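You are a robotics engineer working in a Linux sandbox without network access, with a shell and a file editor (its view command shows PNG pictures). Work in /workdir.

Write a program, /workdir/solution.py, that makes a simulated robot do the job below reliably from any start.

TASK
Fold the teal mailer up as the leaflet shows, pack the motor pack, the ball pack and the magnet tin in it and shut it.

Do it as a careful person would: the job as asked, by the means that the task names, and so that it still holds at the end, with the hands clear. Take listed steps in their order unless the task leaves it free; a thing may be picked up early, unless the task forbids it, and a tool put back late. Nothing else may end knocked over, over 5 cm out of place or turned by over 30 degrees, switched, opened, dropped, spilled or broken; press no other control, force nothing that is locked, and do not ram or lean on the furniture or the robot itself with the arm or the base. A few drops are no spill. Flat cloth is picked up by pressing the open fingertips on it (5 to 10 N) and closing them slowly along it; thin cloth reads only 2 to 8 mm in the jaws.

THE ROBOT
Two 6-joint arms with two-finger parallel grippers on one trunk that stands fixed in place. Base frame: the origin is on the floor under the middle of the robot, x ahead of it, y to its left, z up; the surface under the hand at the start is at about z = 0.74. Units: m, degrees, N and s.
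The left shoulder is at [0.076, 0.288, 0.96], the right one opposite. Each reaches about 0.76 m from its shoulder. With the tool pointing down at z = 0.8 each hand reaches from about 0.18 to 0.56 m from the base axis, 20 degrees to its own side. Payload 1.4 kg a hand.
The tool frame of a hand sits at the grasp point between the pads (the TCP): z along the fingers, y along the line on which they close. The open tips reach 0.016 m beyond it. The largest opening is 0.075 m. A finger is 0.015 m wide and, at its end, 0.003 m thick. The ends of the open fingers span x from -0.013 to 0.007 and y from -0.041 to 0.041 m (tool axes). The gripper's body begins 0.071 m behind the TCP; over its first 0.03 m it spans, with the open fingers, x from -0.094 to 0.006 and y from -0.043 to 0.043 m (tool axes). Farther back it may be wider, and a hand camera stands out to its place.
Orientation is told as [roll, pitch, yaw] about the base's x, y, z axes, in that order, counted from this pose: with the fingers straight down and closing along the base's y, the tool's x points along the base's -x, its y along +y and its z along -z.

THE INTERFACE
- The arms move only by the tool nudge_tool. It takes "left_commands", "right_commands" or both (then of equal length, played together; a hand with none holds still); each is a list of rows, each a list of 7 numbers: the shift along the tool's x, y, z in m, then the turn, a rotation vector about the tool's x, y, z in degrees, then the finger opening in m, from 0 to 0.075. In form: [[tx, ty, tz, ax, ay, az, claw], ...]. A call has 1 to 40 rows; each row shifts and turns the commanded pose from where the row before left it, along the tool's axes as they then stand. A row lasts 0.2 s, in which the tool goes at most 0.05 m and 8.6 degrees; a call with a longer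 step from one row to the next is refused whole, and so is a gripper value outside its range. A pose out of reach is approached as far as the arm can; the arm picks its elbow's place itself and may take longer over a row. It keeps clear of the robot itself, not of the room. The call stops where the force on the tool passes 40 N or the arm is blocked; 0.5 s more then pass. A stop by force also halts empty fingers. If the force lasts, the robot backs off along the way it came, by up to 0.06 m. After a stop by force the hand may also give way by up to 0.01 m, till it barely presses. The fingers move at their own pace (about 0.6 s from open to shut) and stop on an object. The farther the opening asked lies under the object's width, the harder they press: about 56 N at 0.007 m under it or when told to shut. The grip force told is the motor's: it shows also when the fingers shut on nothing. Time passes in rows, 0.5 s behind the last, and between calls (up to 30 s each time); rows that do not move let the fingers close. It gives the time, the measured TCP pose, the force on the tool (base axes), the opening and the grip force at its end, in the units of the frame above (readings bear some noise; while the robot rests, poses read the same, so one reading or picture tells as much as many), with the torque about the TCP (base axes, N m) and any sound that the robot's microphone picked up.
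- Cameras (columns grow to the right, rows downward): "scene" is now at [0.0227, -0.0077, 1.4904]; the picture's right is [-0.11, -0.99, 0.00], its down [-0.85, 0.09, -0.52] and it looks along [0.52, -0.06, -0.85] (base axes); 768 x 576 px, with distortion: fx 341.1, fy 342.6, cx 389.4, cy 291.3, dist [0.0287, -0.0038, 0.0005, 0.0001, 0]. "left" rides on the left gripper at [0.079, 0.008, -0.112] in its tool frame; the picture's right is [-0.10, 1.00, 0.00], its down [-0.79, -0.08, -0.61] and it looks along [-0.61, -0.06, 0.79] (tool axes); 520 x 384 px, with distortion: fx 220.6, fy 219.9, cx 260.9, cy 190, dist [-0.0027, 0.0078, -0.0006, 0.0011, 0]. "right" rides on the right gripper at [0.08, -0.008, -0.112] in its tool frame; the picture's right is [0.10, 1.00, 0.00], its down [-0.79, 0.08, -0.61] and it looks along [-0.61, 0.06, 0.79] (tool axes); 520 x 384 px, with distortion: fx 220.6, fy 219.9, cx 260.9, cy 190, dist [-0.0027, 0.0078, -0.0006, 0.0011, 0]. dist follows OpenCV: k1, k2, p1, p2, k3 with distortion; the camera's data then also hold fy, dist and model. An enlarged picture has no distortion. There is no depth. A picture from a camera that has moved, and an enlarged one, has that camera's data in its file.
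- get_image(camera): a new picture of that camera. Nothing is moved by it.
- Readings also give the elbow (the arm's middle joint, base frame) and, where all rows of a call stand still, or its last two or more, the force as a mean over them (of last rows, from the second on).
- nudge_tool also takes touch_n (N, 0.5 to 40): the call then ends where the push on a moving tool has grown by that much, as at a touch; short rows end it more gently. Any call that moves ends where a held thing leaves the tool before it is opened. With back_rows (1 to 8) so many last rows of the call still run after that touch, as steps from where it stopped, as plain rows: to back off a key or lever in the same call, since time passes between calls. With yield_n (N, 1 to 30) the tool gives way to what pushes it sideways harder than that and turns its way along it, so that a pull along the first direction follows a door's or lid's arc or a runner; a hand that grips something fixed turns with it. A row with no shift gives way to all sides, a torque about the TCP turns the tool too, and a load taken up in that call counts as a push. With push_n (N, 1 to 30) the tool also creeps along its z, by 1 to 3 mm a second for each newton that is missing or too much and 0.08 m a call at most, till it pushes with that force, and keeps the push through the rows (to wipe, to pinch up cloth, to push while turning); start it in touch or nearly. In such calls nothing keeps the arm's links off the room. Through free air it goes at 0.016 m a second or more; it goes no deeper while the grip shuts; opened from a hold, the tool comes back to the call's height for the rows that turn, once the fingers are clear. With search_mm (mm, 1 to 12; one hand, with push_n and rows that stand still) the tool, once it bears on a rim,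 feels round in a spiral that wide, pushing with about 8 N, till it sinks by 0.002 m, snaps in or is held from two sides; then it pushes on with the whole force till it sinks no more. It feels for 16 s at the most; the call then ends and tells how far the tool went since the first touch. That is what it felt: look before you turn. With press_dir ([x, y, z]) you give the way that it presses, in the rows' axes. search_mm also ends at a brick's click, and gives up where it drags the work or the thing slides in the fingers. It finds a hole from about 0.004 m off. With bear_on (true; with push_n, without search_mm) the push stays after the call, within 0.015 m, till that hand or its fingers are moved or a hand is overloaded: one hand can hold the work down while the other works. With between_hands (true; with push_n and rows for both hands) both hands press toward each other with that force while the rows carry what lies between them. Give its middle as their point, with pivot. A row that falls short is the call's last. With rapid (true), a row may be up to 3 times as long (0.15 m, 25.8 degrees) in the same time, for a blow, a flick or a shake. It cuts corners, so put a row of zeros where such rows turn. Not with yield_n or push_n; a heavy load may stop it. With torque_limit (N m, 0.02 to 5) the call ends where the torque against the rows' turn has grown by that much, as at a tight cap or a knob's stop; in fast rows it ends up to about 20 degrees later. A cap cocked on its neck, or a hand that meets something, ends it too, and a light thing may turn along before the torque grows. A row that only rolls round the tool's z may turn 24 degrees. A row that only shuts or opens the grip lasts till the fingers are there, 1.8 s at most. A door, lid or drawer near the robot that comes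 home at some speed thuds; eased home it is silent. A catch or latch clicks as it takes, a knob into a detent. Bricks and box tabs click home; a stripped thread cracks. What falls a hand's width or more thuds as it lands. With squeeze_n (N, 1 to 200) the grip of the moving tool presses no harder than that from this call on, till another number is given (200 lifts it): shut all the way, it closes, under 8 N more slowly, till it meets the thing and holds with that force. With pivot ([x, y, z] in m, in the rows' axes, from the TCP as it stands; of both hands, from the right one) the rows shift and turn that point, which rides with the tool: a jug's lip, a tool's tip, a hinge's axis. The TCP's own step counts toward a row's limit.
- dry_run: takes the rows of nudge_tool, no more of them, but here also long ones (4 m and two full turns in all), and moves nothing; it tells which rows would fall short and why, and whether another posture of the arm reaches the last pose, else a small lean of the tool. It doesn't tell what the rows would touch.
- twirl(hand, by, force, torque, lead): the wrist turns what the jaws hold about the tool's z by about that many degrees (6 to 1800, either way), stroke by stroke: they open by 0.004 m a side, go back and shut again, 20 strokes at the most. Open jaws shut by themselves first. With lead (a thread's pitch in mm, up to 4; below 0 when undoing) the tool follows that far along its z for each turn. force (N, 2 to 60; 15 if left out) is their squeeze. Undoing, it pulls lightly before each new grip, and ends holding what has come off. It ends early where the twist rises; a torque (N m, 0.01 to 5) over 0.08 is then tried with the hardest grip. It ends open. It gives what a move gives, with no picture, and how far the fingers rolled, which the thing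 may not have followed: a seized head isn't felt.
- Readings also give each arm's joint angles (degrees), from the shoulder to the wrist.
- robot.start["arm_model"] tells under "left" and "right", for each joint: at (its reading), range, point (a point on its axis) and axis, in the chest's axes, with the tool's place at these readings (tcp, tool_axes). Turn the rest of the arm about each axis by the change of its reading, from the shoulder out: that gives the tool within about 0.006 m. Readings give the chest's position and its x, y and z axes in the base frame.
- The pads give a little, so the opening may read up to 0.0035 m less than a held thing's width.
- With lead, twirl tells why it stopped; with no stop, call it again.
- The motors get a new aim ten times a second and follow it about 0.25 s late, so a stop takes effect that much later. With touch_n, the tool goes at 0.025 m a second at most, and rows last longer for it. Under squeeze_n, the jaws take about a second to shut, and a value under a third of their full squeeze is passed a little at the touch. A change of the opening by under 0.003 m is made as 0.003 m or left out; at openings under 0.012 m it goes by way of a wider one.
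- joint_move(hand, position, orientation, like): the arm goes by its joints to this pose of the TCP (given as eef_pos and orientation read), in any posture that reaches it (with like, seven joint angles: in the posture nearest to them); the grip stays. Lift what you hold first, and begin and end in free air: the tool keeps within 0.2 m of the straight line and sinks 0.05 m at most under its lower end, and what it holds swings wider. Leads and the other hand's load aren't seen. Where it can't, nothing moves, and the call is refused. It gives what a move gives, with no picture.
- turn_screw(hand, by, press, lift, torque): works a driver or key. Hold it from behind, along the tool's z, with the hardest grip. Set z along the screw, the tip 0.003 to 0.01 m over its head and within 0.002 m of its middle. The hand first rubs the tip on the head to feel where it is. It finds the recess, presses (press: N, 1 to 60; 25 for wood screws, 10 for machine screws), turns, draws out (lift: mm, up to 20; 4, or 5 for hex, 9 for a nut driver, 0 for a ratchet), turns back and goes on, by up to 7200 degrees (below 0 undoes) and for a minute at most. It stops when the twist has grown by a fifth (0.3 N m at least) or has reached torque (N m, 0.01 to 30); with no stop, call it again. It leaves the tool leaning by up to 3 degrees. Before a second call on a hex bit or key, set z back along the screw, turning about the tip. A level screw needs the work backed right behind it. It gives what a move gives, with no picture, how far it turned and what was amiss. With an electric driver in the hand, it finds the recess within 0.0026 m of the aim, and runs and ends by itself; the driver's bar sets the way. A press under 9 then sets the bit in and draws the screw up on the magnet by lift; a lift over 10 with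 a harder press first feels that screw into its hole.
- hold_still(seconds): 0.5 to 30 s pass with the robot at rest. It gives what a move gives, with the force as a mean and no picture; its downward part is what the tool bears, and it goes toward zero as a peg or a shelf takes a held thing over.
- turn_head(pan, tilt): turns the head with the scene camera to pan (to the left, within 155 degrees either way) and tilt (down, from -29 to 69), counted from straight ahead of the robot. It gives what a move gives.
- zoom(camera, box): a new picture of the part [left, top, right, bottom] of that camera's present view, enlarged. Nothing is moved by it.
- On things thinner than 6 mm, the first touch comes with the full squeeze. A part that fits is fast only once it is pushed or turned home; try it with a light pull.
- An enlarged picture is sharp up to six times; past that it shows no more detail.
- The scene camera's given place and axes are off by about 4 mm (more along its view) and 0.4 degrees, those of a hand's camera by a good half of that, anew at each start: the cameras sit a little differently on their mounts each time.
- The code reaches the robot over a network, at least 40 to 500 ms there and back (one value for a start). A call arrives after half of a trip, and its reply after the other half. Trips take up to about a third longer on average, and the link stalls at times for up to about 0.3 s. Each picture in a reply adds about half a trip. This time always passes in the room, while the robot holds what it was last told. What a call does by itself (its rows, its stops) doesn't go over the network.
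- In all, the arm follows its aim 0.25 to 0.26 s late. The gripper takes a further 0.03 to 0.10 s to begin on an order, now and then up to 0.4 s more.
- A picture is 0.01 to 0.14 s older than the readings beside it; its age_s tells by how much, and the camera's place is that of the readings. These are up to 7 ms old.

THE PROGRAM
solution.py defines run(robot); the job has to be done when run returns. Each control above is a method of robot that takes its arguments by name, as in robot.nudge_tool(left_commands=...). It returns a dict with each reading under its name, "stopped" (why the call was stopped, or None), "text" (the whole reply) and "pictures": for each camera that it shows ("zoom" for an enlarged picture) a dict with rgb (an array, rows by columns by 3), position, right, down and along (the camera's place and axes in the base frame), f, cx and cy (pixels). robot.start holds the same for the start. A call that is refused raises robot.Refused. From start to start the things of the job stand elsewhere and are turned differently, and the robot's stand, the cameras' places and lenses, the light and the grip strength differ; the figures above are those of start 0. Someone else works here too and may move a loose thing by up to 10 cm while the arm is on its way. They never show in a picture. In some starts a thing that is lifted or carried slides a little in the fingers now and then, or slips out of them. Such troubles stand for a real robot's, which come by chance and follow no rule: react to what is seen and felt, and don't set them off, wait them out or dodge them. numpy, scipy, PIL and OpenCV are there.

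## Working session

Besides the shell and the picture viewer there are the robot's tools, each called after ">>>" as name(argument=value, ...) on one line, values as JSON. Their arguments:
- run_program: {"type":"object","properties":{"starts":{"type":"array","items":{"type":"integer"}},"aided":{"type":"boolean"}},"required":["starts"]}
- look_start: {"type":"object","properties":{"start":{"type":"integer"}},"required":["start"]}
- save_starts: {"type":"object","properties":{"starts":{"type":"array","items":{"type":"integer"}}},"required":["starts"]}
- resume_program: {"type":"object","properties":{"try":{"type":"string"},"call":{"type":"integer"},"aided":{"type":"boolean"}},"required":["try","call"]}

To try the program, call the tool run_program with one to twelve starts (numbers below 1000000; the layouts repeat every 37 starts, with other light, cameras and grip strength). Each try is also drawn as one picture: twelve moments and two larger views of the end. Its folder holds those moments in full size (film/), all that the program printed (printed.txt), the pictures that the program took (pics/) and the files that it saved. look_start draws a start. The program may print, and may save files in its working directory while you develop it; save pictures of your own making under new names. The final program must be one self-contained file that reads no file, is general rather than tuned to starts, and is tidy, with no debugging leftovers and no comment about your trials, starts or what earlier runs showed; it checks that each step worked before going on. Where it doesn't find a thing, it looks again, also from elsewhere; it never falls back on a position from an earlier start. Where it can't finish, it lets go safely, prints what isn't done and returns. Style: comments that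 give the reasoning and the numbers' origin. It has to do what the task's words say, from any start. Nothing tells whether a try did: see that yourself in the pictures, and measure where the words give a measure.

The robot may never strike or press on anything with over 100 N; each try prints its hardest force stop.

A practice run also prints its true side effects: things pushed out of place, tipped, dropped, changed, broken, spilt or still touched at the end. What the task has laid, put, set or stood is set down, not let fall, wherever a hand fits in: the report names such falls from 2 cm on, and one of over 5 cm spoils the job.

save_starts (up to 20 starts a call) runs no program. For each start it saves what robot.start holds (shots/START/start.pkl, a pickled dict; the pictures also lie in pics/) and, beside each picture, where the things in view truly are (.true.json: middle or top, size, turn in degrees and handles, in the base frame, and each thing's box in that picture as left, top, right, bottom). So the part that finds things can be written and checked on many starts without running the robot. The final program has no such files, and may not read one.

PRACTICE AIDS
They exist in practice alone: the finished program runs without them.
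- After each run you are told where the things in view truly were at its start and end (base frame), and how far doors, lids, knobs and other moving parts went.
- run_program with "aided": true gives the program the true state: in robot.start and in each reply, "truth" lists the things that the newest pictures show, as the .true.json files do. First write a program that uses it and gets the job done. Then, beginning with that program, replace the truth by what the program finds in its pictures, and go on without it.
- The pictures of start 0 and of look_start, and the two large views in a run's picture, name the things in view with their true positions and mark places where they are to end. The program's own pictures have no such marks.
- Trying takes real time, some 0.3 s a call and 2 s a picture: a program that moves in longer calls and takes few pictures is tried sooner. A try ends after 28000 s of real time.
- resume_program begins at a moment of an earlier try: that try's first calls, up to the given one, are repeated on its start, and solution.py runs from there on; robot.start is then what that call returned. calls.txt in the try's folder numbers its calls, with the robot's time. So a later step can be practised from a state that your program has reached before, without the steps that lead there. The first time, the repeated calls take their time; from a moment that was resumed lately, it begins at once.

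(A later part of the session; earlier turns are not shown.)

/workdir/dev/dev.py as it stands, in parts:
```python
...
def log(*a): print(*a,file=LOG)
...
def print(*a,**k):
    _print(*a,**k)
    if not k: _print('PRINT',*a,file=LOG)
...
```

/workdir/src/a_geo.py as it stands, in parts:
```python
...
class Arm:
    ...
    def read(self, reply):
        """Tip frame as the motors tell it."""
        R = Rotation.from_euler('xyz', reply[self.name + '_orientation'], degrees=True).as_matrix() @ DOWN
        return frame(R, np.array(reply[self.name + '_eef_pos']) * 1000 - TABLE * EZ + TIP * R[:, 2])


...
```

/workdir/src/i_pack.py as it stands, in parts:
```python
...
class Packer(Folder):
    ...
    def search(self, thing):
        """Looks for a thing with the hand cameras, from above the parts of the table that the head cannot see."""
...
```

```bash
cd /workdir; dev/sm 064 | cut -c1-420 | awk '!s[$0]++' | head -60
```

```text
== 064_start1
Cal0 CleTab40 LayMaiStr52 LayMaiStr60 LayMaiStr66 RaiBot74 Fro83 StaBac94 StaFro105 RigBacEar111 RigBacEar122 RigFroEar126 LefBacEar130 LefBacEar143 LefFroEar147 LefSid151 [LI 99/65] LefSid164 
   !! 165 stopped in row 26 (left hand): the force on the tool passed its limit at 44 N (the readings are from after the stop); the commanded pose is now the measured one
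   PRINT Trying to fold the left side: stopped in row 26 (left hand): the force on the tool passed its limit at 44 N (the readings are from after the stop); the commanded po
 TakSto165 [LFE 20/89] LefFroEar181 [LFE 21/89] [LFE 21/89] [LFE 20/89 LBE 100/85] LefFroEar190 [LFE 102/89 LBE 100/85 LT 44/37] LefSid194 [LI 99/70] [LI 61/70] LefSid204 
   PRINT Traceback (most recent call last):
   END #204 real 551 s
== 064_start13
Cal0 LayMaiStr40 LayMaiStr48 LayMaiStr56 RaiBot64 Fro73 StaBac84 [F 75/68] StaFro95 RigBacEar101 RigBacEar112 RigFroEar116 LefBacEar120 LefBacEar133 LefFroEar137 LefSid141 cc RigSid153 cc FinThi174 Mot184 Bal197 MagTin210 {moto [-50.   1.] -1 m2.6 ball [49.  5.] 1 m3.7 magn [ 2. -1.] -1 m0.3} RigWin223 LefWin233 CreTuc247 ShuLid255 Non271 
   END #271 real 677 s
== 064_start2
Cal0 CleTab40 LayMaiStr52 LayMaiStr60 RaiBot68 RaiBot79 Fro86 StaBac97 StaFro108 RigBacEar114 RigBacEar125 RigFroEar129 LefBacEar133 LefBacEar146 LefFroEar150 LefSid154 cc RigSid166 
   !! 180 stopped in row 6 (right hand): the held thing left the tool; the commanded pose is now the measured one
 cc FinThi188 Mot198 
   !! 201 stopped in row 5 (left hand): the force on the tool passed its limit at 40 N (the readings are from after the stop); the commanded pose is now the measured one
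   PRINT Trying to pack the motor pack: stopped in row 5 (left hand): the force on the tool passed its limit at 40 N (the readings are from after the stop); the commanded po
 TakSto201 Mot214 Bal227 MagTin240 {moto [-50.   3.] -2 m3.0 ball [50.  6.] -4 m3.7 magn [-0. -1.] -1 m0.3} RigWin253 LefWin263 CreTuc277 ShuLid285 Non301 
   END #301 real 700 s
== 064_start3
Cal0 CleTab40 CleTab52 LayMaiStr64 LayMaiStr72 LayMaiStr80 RaiBot86 
   !! 90 right hand out of reach, approached as far as the arm can: row 17 (row 17: the arm would meet the robot's body; short by 0.007 m and 0.0 degrees)
   !! 91 right hand out of reach, approached as far as the arm can: row 1 (row 1: the arm would meet the robot's body; short by 0.016 m and 0.0 degrees)
   PRINT Trying to raise the bottom: a pose was out of reach
 TakSto91 RaiBot109 
   !! 113 right hand out of reach, approached as far as the arm can: row 17 (row 17: the arm would meet the robot's body; short by 0.008 m and 0.0 degrees)
   !! 114 right hand out of reach, approached as far as the arm can: row 1 (row 1: the arm would meet the robot's body; short by 0.017 m and 0.0 degrees)
 TakSto114 RaiBot132 
   !! 136 right hand out of reach, approached as far as the arm can: row 17 (row 17: the arm would meet the robot's body; short by 0.008 m and 0.0 degrees)
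   !! 137 right hand out of reach, approached as far as the arm can: row 1 (row 1: the arm would meet the robot's body; short by 0.018 m and 0.0 degrees)
 TakSto137 RaiBot155 
   !! 159 right hand out of reach, approached as far as the arm can: row 17 (row 17: the arm would meet the robot's body; short by 0.007 m and 0.0 degrees)
   !! 160 right hand out of reach, approached as far as the arm can: row 1 (row 1: the arm would meet the robot's body; short by 0.017 m and 0.0 degrees)
 TakSto160 RaiBot178 
   !! 182 right hand out of reach, approached as far as the arm can: row 17 (row 17: the arm would meet the robot's body; short by 0.007 m and 0.0 degrees)
   !! 183 right hand out of reach, approached as far as the arm can: row 1 (row 1: the arm would meet the robot's body; short by 0.016 m and 0.0 degrees)
 TakSto183 RaiBot201 
   !! 205 right hand out of reach, approached as far as the arm can: row 16 (row 16: the arm would meet the robot's body; short by 0.004 m and 0.0 degrees)
   !! 206 right hand out of reach, approached as far as the arm can: row 1 (row 1: the arm would meet the robot's body; short by 0.012 m and 0.0 degrees)
 TakSto206 RaiBot224 
   !! 228 right hand out of reach, approached as far as the arm can: row 17 (row 17: the arm would meet the robot's body; short by 0.009 m and 0.0 degrees)
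   !! 229 right hand out of reach, approached as far as the arm can: row 1 (row 1: the arm would meet the robot's body; short by 0.019 m and 0.0 degrees)
 TakSto229 RaiBot247 
   !! 251 right hand out of reach, approached as far as the arm can: row 16 (row 16: the arm would meet the robot's body; short by 0.005 m and 0.0 degrees)
   !! 252 right hand out of reach, approached as far as the arm can: row 1 (row 1: the arm would meet the robot's body; short by 0.013 m and 0.0 degrees)
 TakSto252 RaiBot270 
   END #270 real 404 s
== 064_start4
Cal0 CleTab40 LayMaiStr52 LayMaiStr59 RaiBot67 Fro76 StaBac87 StaFro98 RigBacEar104 RigBacEar115 RigFroEar119 LefBacEar123 LefBacEar136 LefFroEar140 LefSid144 RigSid156 cc FinThi177 Mot187 Bal200 Bal212 MagTin225 {moto [-51.   2.] -0 m2.8 ball [48.  6.] 0 m4.0 magn [ 1. -0.] 1 m0.3} RigWin238 LefWin248 CreTuc262 ShuLid270 Non286 
   END #286 real 712 s
== 064_start8
Cal0 CleTab40 LayMaiStr52 LayMaiStr60 RaiBot68 Fro77 StaBac88 StaFro99 RigBacEar105 RigBacEar116 RigFroEar120 LefBacEar124 LefBacEar137 LefFroEar141 LefSid145 LefSid158 
   !! 159 stopped in row 26 (left hand): the force on the tool passed its limit at 50 N (the readings are from after the stop); the commanded pose is now the measured one
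   PRINT Trying to fold the left side: stopped in row 26 (left hand): the force on the tool passed its limit at 50 N (the readings are from after the stop); the commanded po
 TakSto159 [LFE 20/89] LefFroEar175 [LFE 20/89] [LFE 20/89 LBE 99/88] [LFE 20/89 LBE 99/89 LT 43/36] LefFroEar184 [LFE 20/89 LBE 99/89] LefFroEar188 [LFE 102/88 LBE 99/88] LefSid192 [LI 99/70] [LI 51/70] LefSid202 
   END #202 real 581 s
```

```bash
cd /workdir; for s in 1 8 4; do echo == $s; W=170 dev/lg 064_start$s | awk '/STEP fold the left side/{c++} c>=1{print p; exit} {if($0~/~/)p=$0}' | sed 's/true-est \[[^]]*\] //';  W=170 dev/lg 064_start$s | awk '/STEP fold the left side/{c++} c>=1' | head -$([ $s = 1 ] && echo 34 || echo 14) | sed 's/true-est \[[^]]*\] //' | grep -v 'get_under'; done
```

```text
== 1
  ~320/377 #151 box [388.7 0.4 -0.5] tilt 0 F 89 B 80 LFE 90 LBE 86 RFE 90 RBE 90
STEP fold the left side #151 t=396
fold_side:1344 #155 | l [79 -6 39] e[-1.8 -0.3 2.6] f[-1 4 -10] g37.2
fold_side:1350 #156 | l [86 -4 22] e[-0.7 2.2 4.2] f[-1 4 -11] g25.1
fold_side:1351 #157 | l [93 -4 21] e[-1.7 2.3 3.1] f[0 2 -7] g8.4
fold_side:1354 #158 | l [93 -4 21] e[-1.7 2.2 3.1] f[0 2 -7] g9.1
fold_side:1355 #159 | l [94 -5 12] e[-1.1 1.1 2. ] f[-1 3 -19] g9.1
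fold_side:1356 #160 | l [93 -3 16] e[-1.5 2.7 2. ] f[0 1 -2] g26.2
fold_side:1357 #161 | l [95 -48 81] e[0.1 1.3 0.1] f[0 -1 1] g26.2
fold_side:1358 #162 | l [271 -10 191] e[1.3 0.2 1.3] f[-1 0 -3]
  ~264/353 #163 box [385.9 -0.4 -0.7] tilt 0 F 89 B 81 LFE 90 LBE 90(85!) LO 50 LT 80 LI 99(65!) RFE 90 RBE 89
  ~305/358 #164 box [385.6 -0.5 -0.6] tilt 0 F 89 B 81 LFE 90 LBE 90(85!) LO 51 LT 44 LI 60(65!) RFE 90 RBE 89
STEP fold the left side #164 t=425
   !! 165 stopped in row 26 (left hand): the force on the tool passed its limit at 44 N (the readings are from after the stop); the commanded pose is now the measured one
fold_side:1347 #165 | l [94 -4 64] e[0. 0. 0.] f[0 0 0] g39.9
PRINT Trying to fold the left side: stopped in row 26 (left hand): the force on the tool passed its limit at 44 N (the readings are from after the stop); the commanded po
STEP take stock #165 t=435
back_out:1109 #166 | l [94 -4 64] e[-0.2 -0. -0. ] f[0 0 0] g39.9
back_out:1117 #167 | l [89 -53 126] e[-1.4 -4. -4. ] f[3 1 4] g39.5
back_out:1119 #168 | l [238 -50 124] e[-2.3 -1.7 -6.5] f[9 3 18] g39.5
back_out:1120 #169 | l [379 -89 199] e[-0.5 1. -11.3] f[4 5 32] g39.5
back_out:1109 #170 | r [15 -45 50] e[-17.2 11.2 19.3] f[-5 2 -16] g20.1
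back_out:1117 #171 | r [76 -45 99] e[-14. 11.1 13.6] f[6 -1 -6] g20.1
back_out:1119 #172 | r [229 -43 131] e[-11.1 13.1 0.7] f[11 -3 9] g20.1
back_out:1120 #173 | r [377 -69 195] e[-3.7 13. -15.3] f[9 -4 37] g20.1
  ~421/485 #177 box [388.7 0.8 -1.4] tilt 0 F 89 B 82 LFE 20(89!) LBE 102 LO 50 LT 44(38!) LI 60(65!) RFE 90 RBE 89
  things moto [448. 380.] 30 m0.9 d[ 5. -4.] | ball [563. 274.] 172 m0.7 d[ 5. -4.] | magn [ 552. -363.] 2 m0.4 d[ 6. -3.] packed 
STEP fold the left front ear in #181 t=449
  ~421/481 #182 box [388.8 0.8 -1.4] tilt 0 F 89 B 82 LFE 21(89!) LBE 101 LO 50 LT 44(38!) LI 60(65!) RFE 90 RBE 89
hold_front:1080 #183 | r [34 -54 29] e[0.3 -0.1 -0.5] f[1 0 1] g2.3
hold_front:1085 #184 | r [33 -53 29] e[-0.8 1.4 -0.8] f[4 -2 4] g2.3
hold_front:1088 #185 | r [36 -56 26] e[2.2 -2.1 -3.3] f[0 0 -11] g2.3
== 8
  ~309/380 #145 box [387.4 1.3 0. ] tilt 0 F 88 B 80 LFE 91 LBE 89 RFE 89 RBE 88 RO -3
STEP fold the left side #145 t=394
fold_side:1344 #149 | l [79 -6 39] e[-1.7 0.2 1.7] f[0 2 -7] g38.1
fold_side:1350 #150 | l [85 -3 22] e[-1.4 2.6 3.5] f[0 2 -7] g25.5
fold_side:1351 #151 | l [93 -3 20] e[-1.9 2.7 2.2] f[-1 0 -3] g8.2
fold_side:1354 #152 | l [93 -4 20] e[-2.3 2.4 2.1] f[-1 0 -3] g8.8
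fold_side:1355 #153 | l [94 -3 15] e[-0.6 2.5 4.9] f[0 5 -26] g9.2
fold_side:1356 #154 | l [92 -5 16] e[-3.1 1.4 2.2] f[1 1 -4] g26.2
fold_side:1357 #155 | l [95 -48 80] e[-0.2 1.3 -1.1] f[1 -2 5] g26.2
fold_side:1358 #156 | l [270 -11 190] e[-0.2 -1.1 0.4] f[0 0 -1]
  ~268/365 #157 box [387.5 -1. 0.1] tilt 0 F 87 B 81 LFE 90 LBE 90 LO 50 LT 80 LI 99 RFE 89 RBE 88
  ~300/353 #158 box [387.4 -1. 0.2] tilt 0 F 87 B 80 LFE 90 LBE 90 LO 51 LT 42 LI 60 RFE 89 RBE 88
== 4
  ~315/430 #144 box [386.3 -0.6 -0.2] tilt 0 F 89 B 81 LFE 92 LBE 87 RFE 91 RBE 89
STEP fold the left side #144 t=396
fold_side:1344 #148 | l [79 -6 38] e[-2.1 -0.1 1.7] f[0 2 -7] g37.4
fold_side:1350 #149 | l [84 -3 21] e[-2.7 2.5 3.1] f[0 2 -6] g26.6
fold_side:1351 #150 | l [92 -3 21] e[-3.1 3.3 3.3] f[0 1 -5] g8.4
fold_side:1354 #151 | l [92 -3 21] e[-3. 3.3 3.2] f[0 1 -5] g9.1
fold_side:1355 #152 | l [93 -3 11] e[-2.2 2.6 1.3] f[0 0 -14] g9.1
fold_side:1356 #153 | l [96 -5 14] e[1. 0.6 0. ] f[0 0 0] g26.2
fold_side:1357 #154 | l [95 -49 81] e[-0.3 0.4 -0.3] f[1 0 1] g26.2
fold_side:1358 #155 | l [271 -11 191] e[0.8 -0.8 1.3] f[-2 0 -3]
  ~265/359 #156 box [386.4 -4.9 -1.1] tilt 0 F 88 B 82 LFE 90 LBE 90 LO 89 LT 80(76!) LI 99(103!) RFE 91 RBE 88
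STEP fold the right side #156 t=427
```

```bash
cd /workdir; for r in 063_start15 063_start0 064_start1 064_start2 064_start4 064_start8 064_start13; do python3 - $r <<'E'
import sys,re
L=open('/workdir/runs/%s/log.txt'%sys.argv[1]).read().split('\n'); on=0; o=[]; k=0
for l in L:
    if 'STEP stand the back' in l: on=1
    if 'STEP fold the left side' in l: break
    if not on: continue
    if l.startswith('STEP'): m=re.match(r'STEP \w+ the (\w+) (\w+)',l); o.append('|'+m[1][0]+m[2][0]); cur=m[2]; k=0
    m=re.search(r' B (\d+)',l)
    if '~' in l and m: o.append(m[1])
    if 'swing' in l and cur=='back':
        k+=1
        if k==1 and float(re.search(r'\| . \[(-?\d+)',l)[1])<78: o.append(re.search(r'e\[.*',l)[0].replace('. ',' '))
print(sys.argv[1][4:],' '.join(o))
E
done
```

```text
start15 |bw 93 |fw 93 |rb 93 92 89 |rb e[-1.5 4.9 2.1] f[1 -1 4] 82 |rf 82 |lb 82 83 85 |lb e[-1.1 2.6 1.8] f[-1 2 -1] 82 |lf 81
start0 |bw 93 |fw 93 |rb 93 91 88 |rb e[-0.5 1.3 2.1] f[-4 5 -7] 82 |rf 82 |lb 82 82 87 |lb e[0.8 1.7 1.2] f[-3 3 -4] 81 |lf 81
start1 |bw 92 |fw 92 |rb 92 91 86 |rb e[-1.7 2.3 3 ] f[-4 5 -6] 81 |rf 81 |lb 81 81 86 |lb e[0.1 2.5 2.9] f[-5 6 -8] 81 |lf 80
start2 |bw 94 |fw 93 |rb 93 91 88 |rb e[-1.5 3.3 2.4] f[-1 2 -1] 82 |rf 82 |lb 82 82 87 |lb e[0.4 1.8 1.8] f[-4 5 -7] 82 |lf 82
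start4 |bw 92 |fw 92 |rb 92 90 87 |rb e[0.1 2.6 2 ] f[-3 4 -5] 81 |rf 81 |lb 81 81 85 |lb e[-1.8 1.5 2.2] f[-3 3 -4] 81 |lf 81
start8 |bw 93 |fw 93 |rb 92 90 88 |rb e[1.3 2.1 2.1] f[-4 5 -8] 82 |rf 82 |lb 82 82 85 |lb e[-1.7 3 3.9] f[-4 5 -8] 80 |lf 80
start13 |bw 95 |fw 94 |rb 93 93 89 |rb e[-1.8 2.1 3.3] f[-5 6 -8] 83 |rf 83 |lb 83 83 87 |lb e[0.5 2.1 2.2] f[-3 5 -7] 82 |lf 82
```

```bash
cd /workdir; W=150 dev/lg 064_start2 | awk '/STEP fold the right side/{c++} c>=1' | sed 's/true-est \[[^]]*\] //' | sed -n '14,46p'; W=150 dev/lg 064_start3 | awk '/STEP raise/{c++} c==1' | cut -c1-150
```

```text
fold_side:1344 #179 | r [79 -5 38] e[-1.7 0.8 1.4] f[0 1 -5] g37.6
   !! 180 stopped in row 6 (right hand): the held thing left the tool; the commanded pose is now the measured one
fold_side:1350 #181 | r [86 -3 21] e[-1. 3.4 3.3] f[0 1 -5] g25.3
fold_side:1351 #182 | r [93 -1 21] e[-1.4 4.6 3.1] f[-1 -1 -3] g8.4
fold_side:1354 #183 | r [93 -1 21] e[-1.3 4.7 3. ] f[0 -1 -2] g9.2
   !! 184 heard: click, click
fold_side:1355 #184 | r [94 -1 12] e[-1. 4.9 1.9] f[-1 -1 -12] g9.2
fold_side:1356 #185 | r [96 -5 13] e[0.8 0.6 -0.5] f[-1 -1 2] g26.2
fold_side:1357 #186 | r [95 -50 80] e[-0.2 -0.5 -1.2] f[0 -1 3] g26.2
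fold_side:1358 #187 | r [270 -11 189] e[-0. -0.6 -1.4] f[0 0 2]
  ~214/252 #188 box [387.8 2.7 -0. ] tilt 0 F 87 B 89 RFE 90 RBE 90 RO 89 RT 80 RI 99
STEP find the things #188 t=482
let_go:1098 #189 | l [19 -47 48] e[-15. 9.5 17.7] f[-9 2 -19] g2.1
let_go:1099 #190 | l [17 -46 50] e[-16.9 10.4 19.2] f[-7 2 -18] g24.1
let_go:1100 #191 | l [64 -47 87] e[-14. 10.6 15.5] f[-1 1 -13] g24.1
let_go:1101 #192 | l [265 1 190] e[-5.4 11.3 0.3] f[8 -3 3]
survey:1619 #193 | l [374 -75 196] e[-3.4 13.3 -13.7] f[9 -4 34] | r [383 -87 209] e[-0.2 1.1 -0.5] f[0 0 1]
  ~287/330 #194 box [396.5 -15.4 -2.7] tilt 0 F 88 B 89
  things moto [269. 415.] 141 m1.0 d[10. -4.] | ball [361. 398.] 85 m0.6 d[10. -6.] | magn [ 383. -378.] 178 m0.5 d[-13.  -7.] packed 
STEP pack the motor pack #198 t=490
pick:1503 #199 | l [412 -126 49] e[-12.1 21.5 -17.2] f[33 -57 130] g60.0
   !! 201 stopped in row 5 (left hand): the force on the tool passed its limit at 40 N (the readings are from after the stop); the commanded pose is n
pick:1508 #201 | l [409 -123 4] e[0. 0. 0.] f[0 0 0] g60.0
PRINT Trying to pack the motor pack: stopped in row 5 (left hand): the force on the tool passed its limit at 40 N (the readings are from after the sto
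STEP take stock #201 t=495
back_out:1109 #202 | l [409 -123 4] e[-0.1 -0. 0. ] f[0 0 0] g60.0
back_out:1117 #203 | l [440 -161 66] e[-0.4 -1.2 -1.1] f[0 -1 3] g60.0
back_out:1120 #204 | l [390 -116 209] e[-0.3 -1.4 -1.3] f[0 0 1] g60.0
back_out:1109 #205 | r [368 -77 210] e[-0.3 1. 0.4] f[0 0 -1]
back_out:1120 #206 | r [368 -78 210] e[-0.3 1.9 0.2] f[0 0 -1]
  ~287/332 #210 box [396.4 -15.4 -2.6] tilt 0 F 88 B 89
  things moto [269. 415.] 141 m1.0 d[10. -4.] | ball [361. 398.] 85 m0.7 d[10. -6.] | magn [ 383. -378.] 178 m0.5 d[-13.  -7.] packed 
STEP pack the motor pack #214 t=502
STEP raise the bottom #86 t=120
press_on:1069 #87 | l [-8 91 6] e[1.6 0.4 -0.4] f[0 0 -11]
press_on:1071 #88 | l [-7 92 4] e[1.6 0.2 -3.3] f[0 0 -19]
  ~331/402 #89 box [354.7 0.1 -0.9] true-est [7.3 3.9 -0.1] tilt 0
   !! 90 right hand out of reach, approached as far as the arm can: row 17 (row 17: the arm would meet the robot's body; short by 0.007 m and 0.0 degr
   !! 91 right hand out of reach, approached as far as the arm can: row 1 (row 1: the arm would meet the robot's body; short by 0.016 m and 0.0 degree
lift_edge:1225 #91 | r [11 -133 0] e[0. 0. 0.] f[0 0 0]
PRINT Trying to raise the bottom: a pose was out of reach
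STEP take stock #91 t=133
back_out:1109 #92 | r [11 -133 0] e[0. 0. 0.] f[0 0 0]
back_out:1117 #93 | r [57 -140 65] e[0.3 -0.6 -0. ] f[0 1 -2]
back_out:1119 #94 | r [242 -60 129] e[1.9 -0. -1.3] f[1 0 2]
back_out:1120 #95 | r [382 -50 209] e[0.9 -1.2 -1.2] f[0 0 2]
back_out:1109 #96 | l [-10 91 9] e[-2.7 0.3 5.1] f[0 0 -4]
back_out:1117 #97 | l [43 115 63] e[0. -0.2 1.2] f[0 -1 -2]
back_out:1119 #98 | l [242 61 129] e[1.5 1. -0.9] f[1 0 1]
back_out:1120 #99 | l [380 -61 211] e[0.8 -0. 0.9] f[0 0 -1]
  ~flat #103 box [354.8 0.3 -0.9] true-est [7.2 3.7 -0.1] tilt 0
  ~373/444 #105 box [354.8 0.3 -0.9] true-est [7.2 3.7 -0.1] tilt 0
  things moto [403. 379.] 166 m0.7 d[4. 4.] | ball [523. 261.] 30 m0.7 d[5. 5.] | magn [ 421. -415.] 2 m0.5 d[10.  4.] packed 
```

```bash
cd /workdir; wc -l src/*.py; cat mk; cat dev/ed.py; cat src/a_geo.py src/d_rig.py
```

```text
  147 src/a_geo.py
   44 src/b_card.py
  160 src/c_see.py
  116 src/c_track.py
   70 src/c_u_things.py
  155 src/d_rig.py
   89 src/e_cal.py
  168 src/f_ways.py
  186 src/g_bench.py
  285 src/h_fold.py
  144 src/i_pack.py
   80 src/j_job.py
   10 src/z_run.py
 1654 total
#!/bin/bash
# mk [state file or -] [regex of the step to stop before]
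cd /workdir; { cat src/[a-y]_*.py dev/dev.py; if [ -n "$1" ] && [ "$1" != - ]; then echo "STATE='$(cat $1)'"; else echo "STATE=None"; fi; echo "STOP='$2'"; } > solution.py; python3 -c "import ast;ast.parse(open('/workdir/solution.py').read())"
def sub(f,a,b):
    import glob
    f=glob.glob('/workdir/src/%s*.py'%f)[0] if '/' not in f else f
    s=open(f).read(); assert s.count(a)==1,(f,a,s.count(a)); open(f,'w').write(s.replace(a,b))
def cut(f,a,b,new):
    """replace from the start of a up to (not including) b"""
    import glob
    f=glob.glob('/workdir/src/%s*.py'%f)[0] if '/' not in f else f
    s=open(f).read(); assert s.count(a)==1,(f,a,s.count(a)); i=s.index(a); j=s.index(b,i+len(a)) if b else len(s); open(f,'w').write(s[:i]+new+s[j:])
import re
from collections import Counter, namedtuple

import cv2
import numpy as np
from scipy.ndimage import map_coordinates
from scipy.optimize import least_squares
from scipy.spatial.transform import Rotation

EX, EY, EZ = np.eye(3)
HANDS = ('left', 'right')
DOWN = np.diag([-1., 1., -1.])   # tool axes at roll = pitch = yaw = 0
TIP = 16.                        # the fingertips end this far beyond the TCP
TABLE = 740.                     # height of the table top in the base frame


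def unit(v):
    v = np.asarray(v, float)
    return v / np.linalg.norm(v)


def sind(a):
    return np.sin(np.radians(a))


def cosd(a):
    return np.cos(np.radians(a))


def turn(rotvec):
    """Rotation matrix of a rotation vector in degrees."""
    return cv2.Rodrigues(np.radians(np.asarray(rotvec, float)))[0]


def rotvec(R):
    return np.degrees(Rotation.from_matrix(R).as_rotvec())


def frame(R=np.eye(3), p=(0, 0, 0)):
    T = np.eye(4)
    T[:3, :3], T[:3, 3] = R, p
    return T


def hinge(axis, point, angle):
    R = turn(np.asarray(axis, float) * angle)
    return frame(R, point - R @ point)


def twist(x):
    """Frame of three shifts and a rotation vector."""
    return frame(turn(x[3:]), x[:3])


def inv(T):
    return frame(T[:3, :3].T, -T[:3, :3].T @ T[:3, 3])


def place(T, points):
    return np.asarray(points, float) @ T[:3, :3].T + T[:3, 3]


def between(A, B, t):
    return frame(turn(rotvec(B[:3, :3] @ A[:3, :3].T) * t) @ A[:3, :3], A[:3, 3] + (B[:3, 3] - A[:3, 3]) * t)


def apart(A, B):
    """Distance and angle between two frames."""
    return np.linalg.norm(B[:3, 3] - A[:3, 3]), np.linalg.norm(rotvec(B[:3, :3] @ A[:3, :3].T))


def stance(lean, toward, camera):
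    """Tool axes in the box's frame: fingers down with the camera at one bearing, then the hand leant over toward
    another. Bearings count from the box's X: 0 is right, 90 away from the robot, 270 toward it."""
    x = np.array([cosd(camera), sind(camera), 0])
    return turn(lean * np.array([-sind(toward), cosd(toward), 0])) @ np.c_[x, np.cross(-EZ, x), -EZ]


def mirrored(T):
    """The other hand's frame for the same work on the other side of the box."""
    return np.diag([-1., 1, 1, 1]) @ T @ np.diag([1., -1, 1, 1])


class Arm:
    """Kinematics of one arm. Its frames are those of the fingertips, in mm, with z = 0 on the table."""
    JOINTS = [0, 1, 3, 4, 5, 6]   # the third of the seven joints is fixed

    def __init__(self, start, name):
        model, chest = start['arm_model'][name], np.array(start['chest position']) * 1000 - TABLE * EZ
        self.name = name
        self.at = np.array(model['at'])[self.JOINTS]
        self.limits = np.array(model['range'])[self.JOINTS]
        self.points = np.array(model['point'])[self.JOINTS] * 1000 + chest
        self.axes = np.array([unit(model['axis'][j]) for j in self.JOINTS])
        R = Rotation.from_matrix(np.array(model['tool_axes']).T).as_matrix()
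        self.tool = frame(R, np.array(model['tcp']) * 1000 + chest + TIP * R[:, 2])
        self.error = np.zeros(18)   # joint offsets, shoulder mount, camera mount

    def links(self, q, error=None):
        """Frames that carry each link from the model's posture to q; with error, as the arm truly stands."""
        T = np.eye(4)
        if error is not None:
            q = q + error[:6]
            T = frame(p=self.points[0]) @ twist(error[6:12]) @ frame(p=-self.points[0])
        out = []
        for axis, point, angle in zip(self.axes, self.points, q - self.at):
            T = T @ hinge(axis, point, angle)
            out.append(T)
        return np.array(out)

    def tip(self, q, error=None):
        return self.links(q, error)[-1] @ self.tool

    def jacobian(self, q, error=None):
        """Tip frame, and its shift (mm) and turn (degrees) per degree of each joint."""
        L = self.links(q, error)
        T = L[-1] @ self.tool
        axes = np.einsum('nij,nj->ni', L[:, :3, :3], self.axes)
        points = np.einsum('nij,nj->ni', L[:, :3, :3], self.points) + L[:, :3, 3]
        return T, np.r_[np.radians(np.cross(axes, T[:3, 3] - points)).T, axes.T]

    def solve(self, goal, q, error=None, margin=1.):
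        """Joint angles near q for a tip frame, and what is left of the way (mm; a degree counts as 3)."""
        weight = np.array([1, 1, 1, 3, 3, 3.])
        for _ in range(40):
            T, J = self.jacobian(q, error)
            miss = np.r_[goal[:3, 3] - T[:3, 3], rotvec(goal[:3, :3] @ T[:3, :3].T)] * weight
            if np.linalg.norm(miss) < .05:
                break
            J = J * weight[:, None]
            step = np.linalg.solve(J.T @ J + .02 * np.eye(6), J.T @ miss)
            q = np.clip(q + step * min(1, 20 / np.abs(step).max()), self.limits[:, 0] + margin, self.limits[:, 1] - margin)
        return q, np.linalg.norm(miss)

    def joints(self, reply):
        return np.array(reply[self.name + '_joint angles'])[self.JOINTS]

    def read(self, reply):
        """Tip frame as the motors tell it."""
        R = Rotation.from_euler('xyz', reply[self.name + '_orientation'], degrees=True).as_matrix() @ DOWN
        return frame(R, np.array(reply[self.name + '_eef_pos']) * 1000 - TABLE * EZ + TIP * R[:, 2])


def row(A, B, gap):
    """The nudge_tool row that takes the commanded tip frame from A to B."""
    D = frame(p=TIP * EZ) @ inv(A) @ B @ frame(p=-TIP * EZ)
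    return [*(D[:3, 3] / 1000).tolist(), *rotvec(D[:3, :3]).tolist(), float(np.clip(gap / 1000, 0, .075))]


class Trouble(Exception):
    """A step went wrong."""


class Way:
    """A frame for the fingertips to reach, the opening there (mm), the force they are to exert (N), the mm per row."""

    def __init__(self, T, gap=0., force=(0, 0, 0), pace=35.):
        self.T, self.gap, self.force, self.pace = T, gap, np.array(force, float), pace

    def shifted(self, by, pace=35.):
        return Way(frame(p=by) @ self.T, self.gap, self.force, pace)

    def seen_from(self, box, mirror=False):
        T, force = (mirrored(self.T), self.force * [-1, 1, 1]) if mirror else (self.T, self.force)
        return Way(box @ T, self.gap, box[:3, :3] @ force, self.pace)


class Rig:
    """Moves the arms in true table coordinates, and keeps track of what the robot was told."""
    STIFFNESS = np.array([4.5, 6., 4.5, .27, .27, .2])   # N m per degree between a joint's aim and its place
    FRICTION = np.array([1., 1., 1., .06, .06, .06])     # N m
    FLEX = .1                                            # mm per N that the links bend, unseen by the motors
    SEEDS = np.array([[20, 40, 80, 40, 90, 0], [20, 40, 80, 40, 90, 80], [20, 40, 80, 40, 90, -80], [0, 20, 130, -40, 70, 0.]])

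    def __init__(self, robot):
        self.robot, self.reply = robot, robot.start
        self.arms = {hand: Arm(robot.start, hand) for hand in HANDS}
        self.mount = {hand: inv(self.arms[hand].read(self.reply)) @ View(robot.start['pictures'][hand]).told for hand in HANDS}
        self.sent, self.posture, self.goal = {}, {}, {}
        for hand in HANDS:
            self.adopt(hand, self.opening(hand))

    def joints(self, hand):
        """The joint angles now; the pose reading is finer than the rounded angles."""
        arm = self.arms[hand]
        return arm.solve(arm.read(self.reply), arm.joints(self.reply), margin=-2)[0]

    def where(self, hand):
        return self.arms[hand].tip(self.joints(hand), self.arms[hand].error)

    def opening(self, hand):
        return self.reply[hand + '_opening'] * 1000

    def load(self, hand):
        return np.array(self.reply[hand + '_wrist_force'])

    def felt(self, hand):
        """The force that the fingertips exert, from how far each joint lags its aim. Across the tool it is good to
        half a newton, as the wrist has little friction; along the tool only to some newtons."""
        arm, q = self.arms[hand], self.joints(hand)
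        torque = (arm.solve(self.sent[hand], q, margin=-2)[0] - q) * self.STIFFNESS
        lever = np.degrees(arm.jacobian(q)[1][:3].T) / 1000
        return np.linalg.lstsq(lever / self.FRICTION[:, None], torque / self.FRICTION, rcond=None)[0]

    def adopt(self, hand, gap, anew=True):
        """Goes on from where the hand is; after a stop the robot, too, aims anew at that."""
        self.posture[hand], self.goal[hand] = self.joints(hand), Way(self.where(hand), gap)
        if anew:
            self.sent[hand] = self.arms[hand].read(self.reply)

    def reach(self, hand, T):
        """Joint angles that bring the fingertips to T, or None."""
        arm = self.arms[hand]
        for seed in [self.posture[hand], *self.SEEDS]:
            q, miss = arm.solve(T, seed, arm.error)
            if miss < .5:
                return q
        return None

    def comfort(self, hand, T):
        """Degrees that the joint nearest to its limit has left at T; the elbow is not to be near straight or shut."""
        q, limits = self.reach(hand, T), self.arms[hand].limits
        return -99 if q is None else min(*(q - limits[:, 0]), *(limits[:, 1] - q), 160 - q[2], q[2] - 20)

    def track(self, hand, ways):
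        """Commanded frames and openings, row by row: the tips go straight while the wrist turns joint by joint."""
        arm, out = self.arms[hand], []
        for way in ways:
            last, q0, q1 = self.goal[hand], self.posture[hand], self.reach(hand, way.T)
            if q1 is None:
                raise Trouble(f'the {hand} hand cannot reach {way.T[:3, 3].round()}')
            p0, p1 = arm.tip(q0, arm.error)[:3, 3], way.T[:3, 3]
            count = int(max(np.linalg.norm(p1 - p0) / way.pace, np.abs(q1 - q0).max() / 8, apart(last.T, way.T)[1] / 7.5) - 1e-3) + 1
            for t in np.arange(1, count + 1) / count:
                q, force = q0 + (q1 - q0) * t, last.force + (way.force - last.force) * t
                T = frame(arm.tip(q, arm.error)[:3, :3], p0 + (p1 - p0) * t + self.FLEX * force)
                q = arm.solve(T, q, arm.error)[0]
                torque = np.degrees(arm.jacobian(q)[1][:3].T @ force) / 1000
                out.append((arm.tip(q + torque / self.STIFFNESS), way.gap))
            self.goal[hand], self.posture[hand] = way, q1
        return out

    def rows(self, steps):
        """These steps, cut to the robot's limits for a row: the number of the step, and each hand's frame and opening."""
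        rows, sent = [], dict(self.sent)
        for number, step in enumerate(steps):
            whole = np.array([row(sent[hand], T, gap) for hand, (T, gap) in step.items()])
            parts = int(max(np.linalg.norm(whole[:, :3], axis=1).max() / .047, np.linalg.norm(whole[:, 3:6], axis=1).max() / 8.4)) + 1
            rows += [(number, {hand: (between(sent[hand], T, (k + 1) / parts), gap) for hand, (T, gap) in step.items()}) for k in range(parts)]
            sent.update({hand: T for hand, (T, _) in step.items()})
        return rows

    def send(self, rows, options):
        commands, sent = {}, dict(self.sent)
        for _, aims in rows:
            for hand, (T, gap) in aims.items():
                commands.setdefault(hand + '_commands', []).append(row(sent[hand], T, gap))
                sent[hand] = T
        self.reply = self.robot.nudge_tool(**commands, **options)
        self.sent = sent

    def move(self, plans, carrying=False, **options):
        """Plays lists of ways, one for each hand that is to move."""
        gaps = {hand: self.goal[hand].gap for hand in plans}
        tracks = {hand: self.track(hand, ways) for hand, ways in plans.items()}
        steps = [{hand: track[min(i, len(track) - 1)] for hand, track in tracks.items()} for i in range(max(map(len, tracks.values())))]
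        rows = self.rows(steps)
        while rows:
            self.send(rows[:40], options)
            lost = re.search(r'stopped in row (\d+).*left the tool', self.reply['text'], re.S)
            short = re.search(r'row (\d+): .*short by ([\d.]+) m and ([\d.]+) degrees', self.reply['text'])
            if not (short or self.reply['stopped']):
                rows = rows[40:]
                continue
            self.sent.update({hand: self.arms[hand].read(self.reply) for hand in plans})
            # Card that slides out from between the fingers counts as a lost thing, and a row that falls a little
            # short ends the call; in both cases the move just goes on.
            if lost and not carrying:
                steps = steps[rows[min(int(lost[1]), len(rows)) - 1][0]:]
            elif short and float(short[2]) < .012 and float(short[3]) < 4:
                steps = steps[rows[min(int(short[1]), len(rows)) - 1][0] + 1:]
            else:
                for hand in plans:
                    self.adopt(hand, min(gaps[hand], self.goal[hand].gap))
                raise Trouble(self.reply['stopped'] or 'a pose was out of reach')
            rows = self.rows(steps)

    def jaws(self, hand, gap, squeeze=200):
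        """Sets the opening, with the hand at rest."""
        self.move({hand: [Way(self.goal[hand].T, gap, self.goal[hand].force)]}, squeeze_n=squeeze)

    def jump(self, hand, T):
        """Lets the robot find its own way to T through free air; this also pins down its commanded pose anew."""
        q = self.reach(hand, T)
        told = self.arms[hand].tip(q)
        self.reply = self.robot.joint_move(
            hand=hand, position=((told[:3, 3] - TIP * told[:3, 2] + TABLE * EZ) / 1000).tolist(),
            orientation=Rotation.from_matrix(told[:3, :3] @ DOWN).as_euler('xyz', degrees=True).tolist())
        self.sent[hand], self.posture[hand], self.goal[hand] = told, q, Way(T, self.goal[hand].gap)

    def rest(self, seconds=.5):
        self.reply = self.robot.hold_still(seconds=seconds)
```

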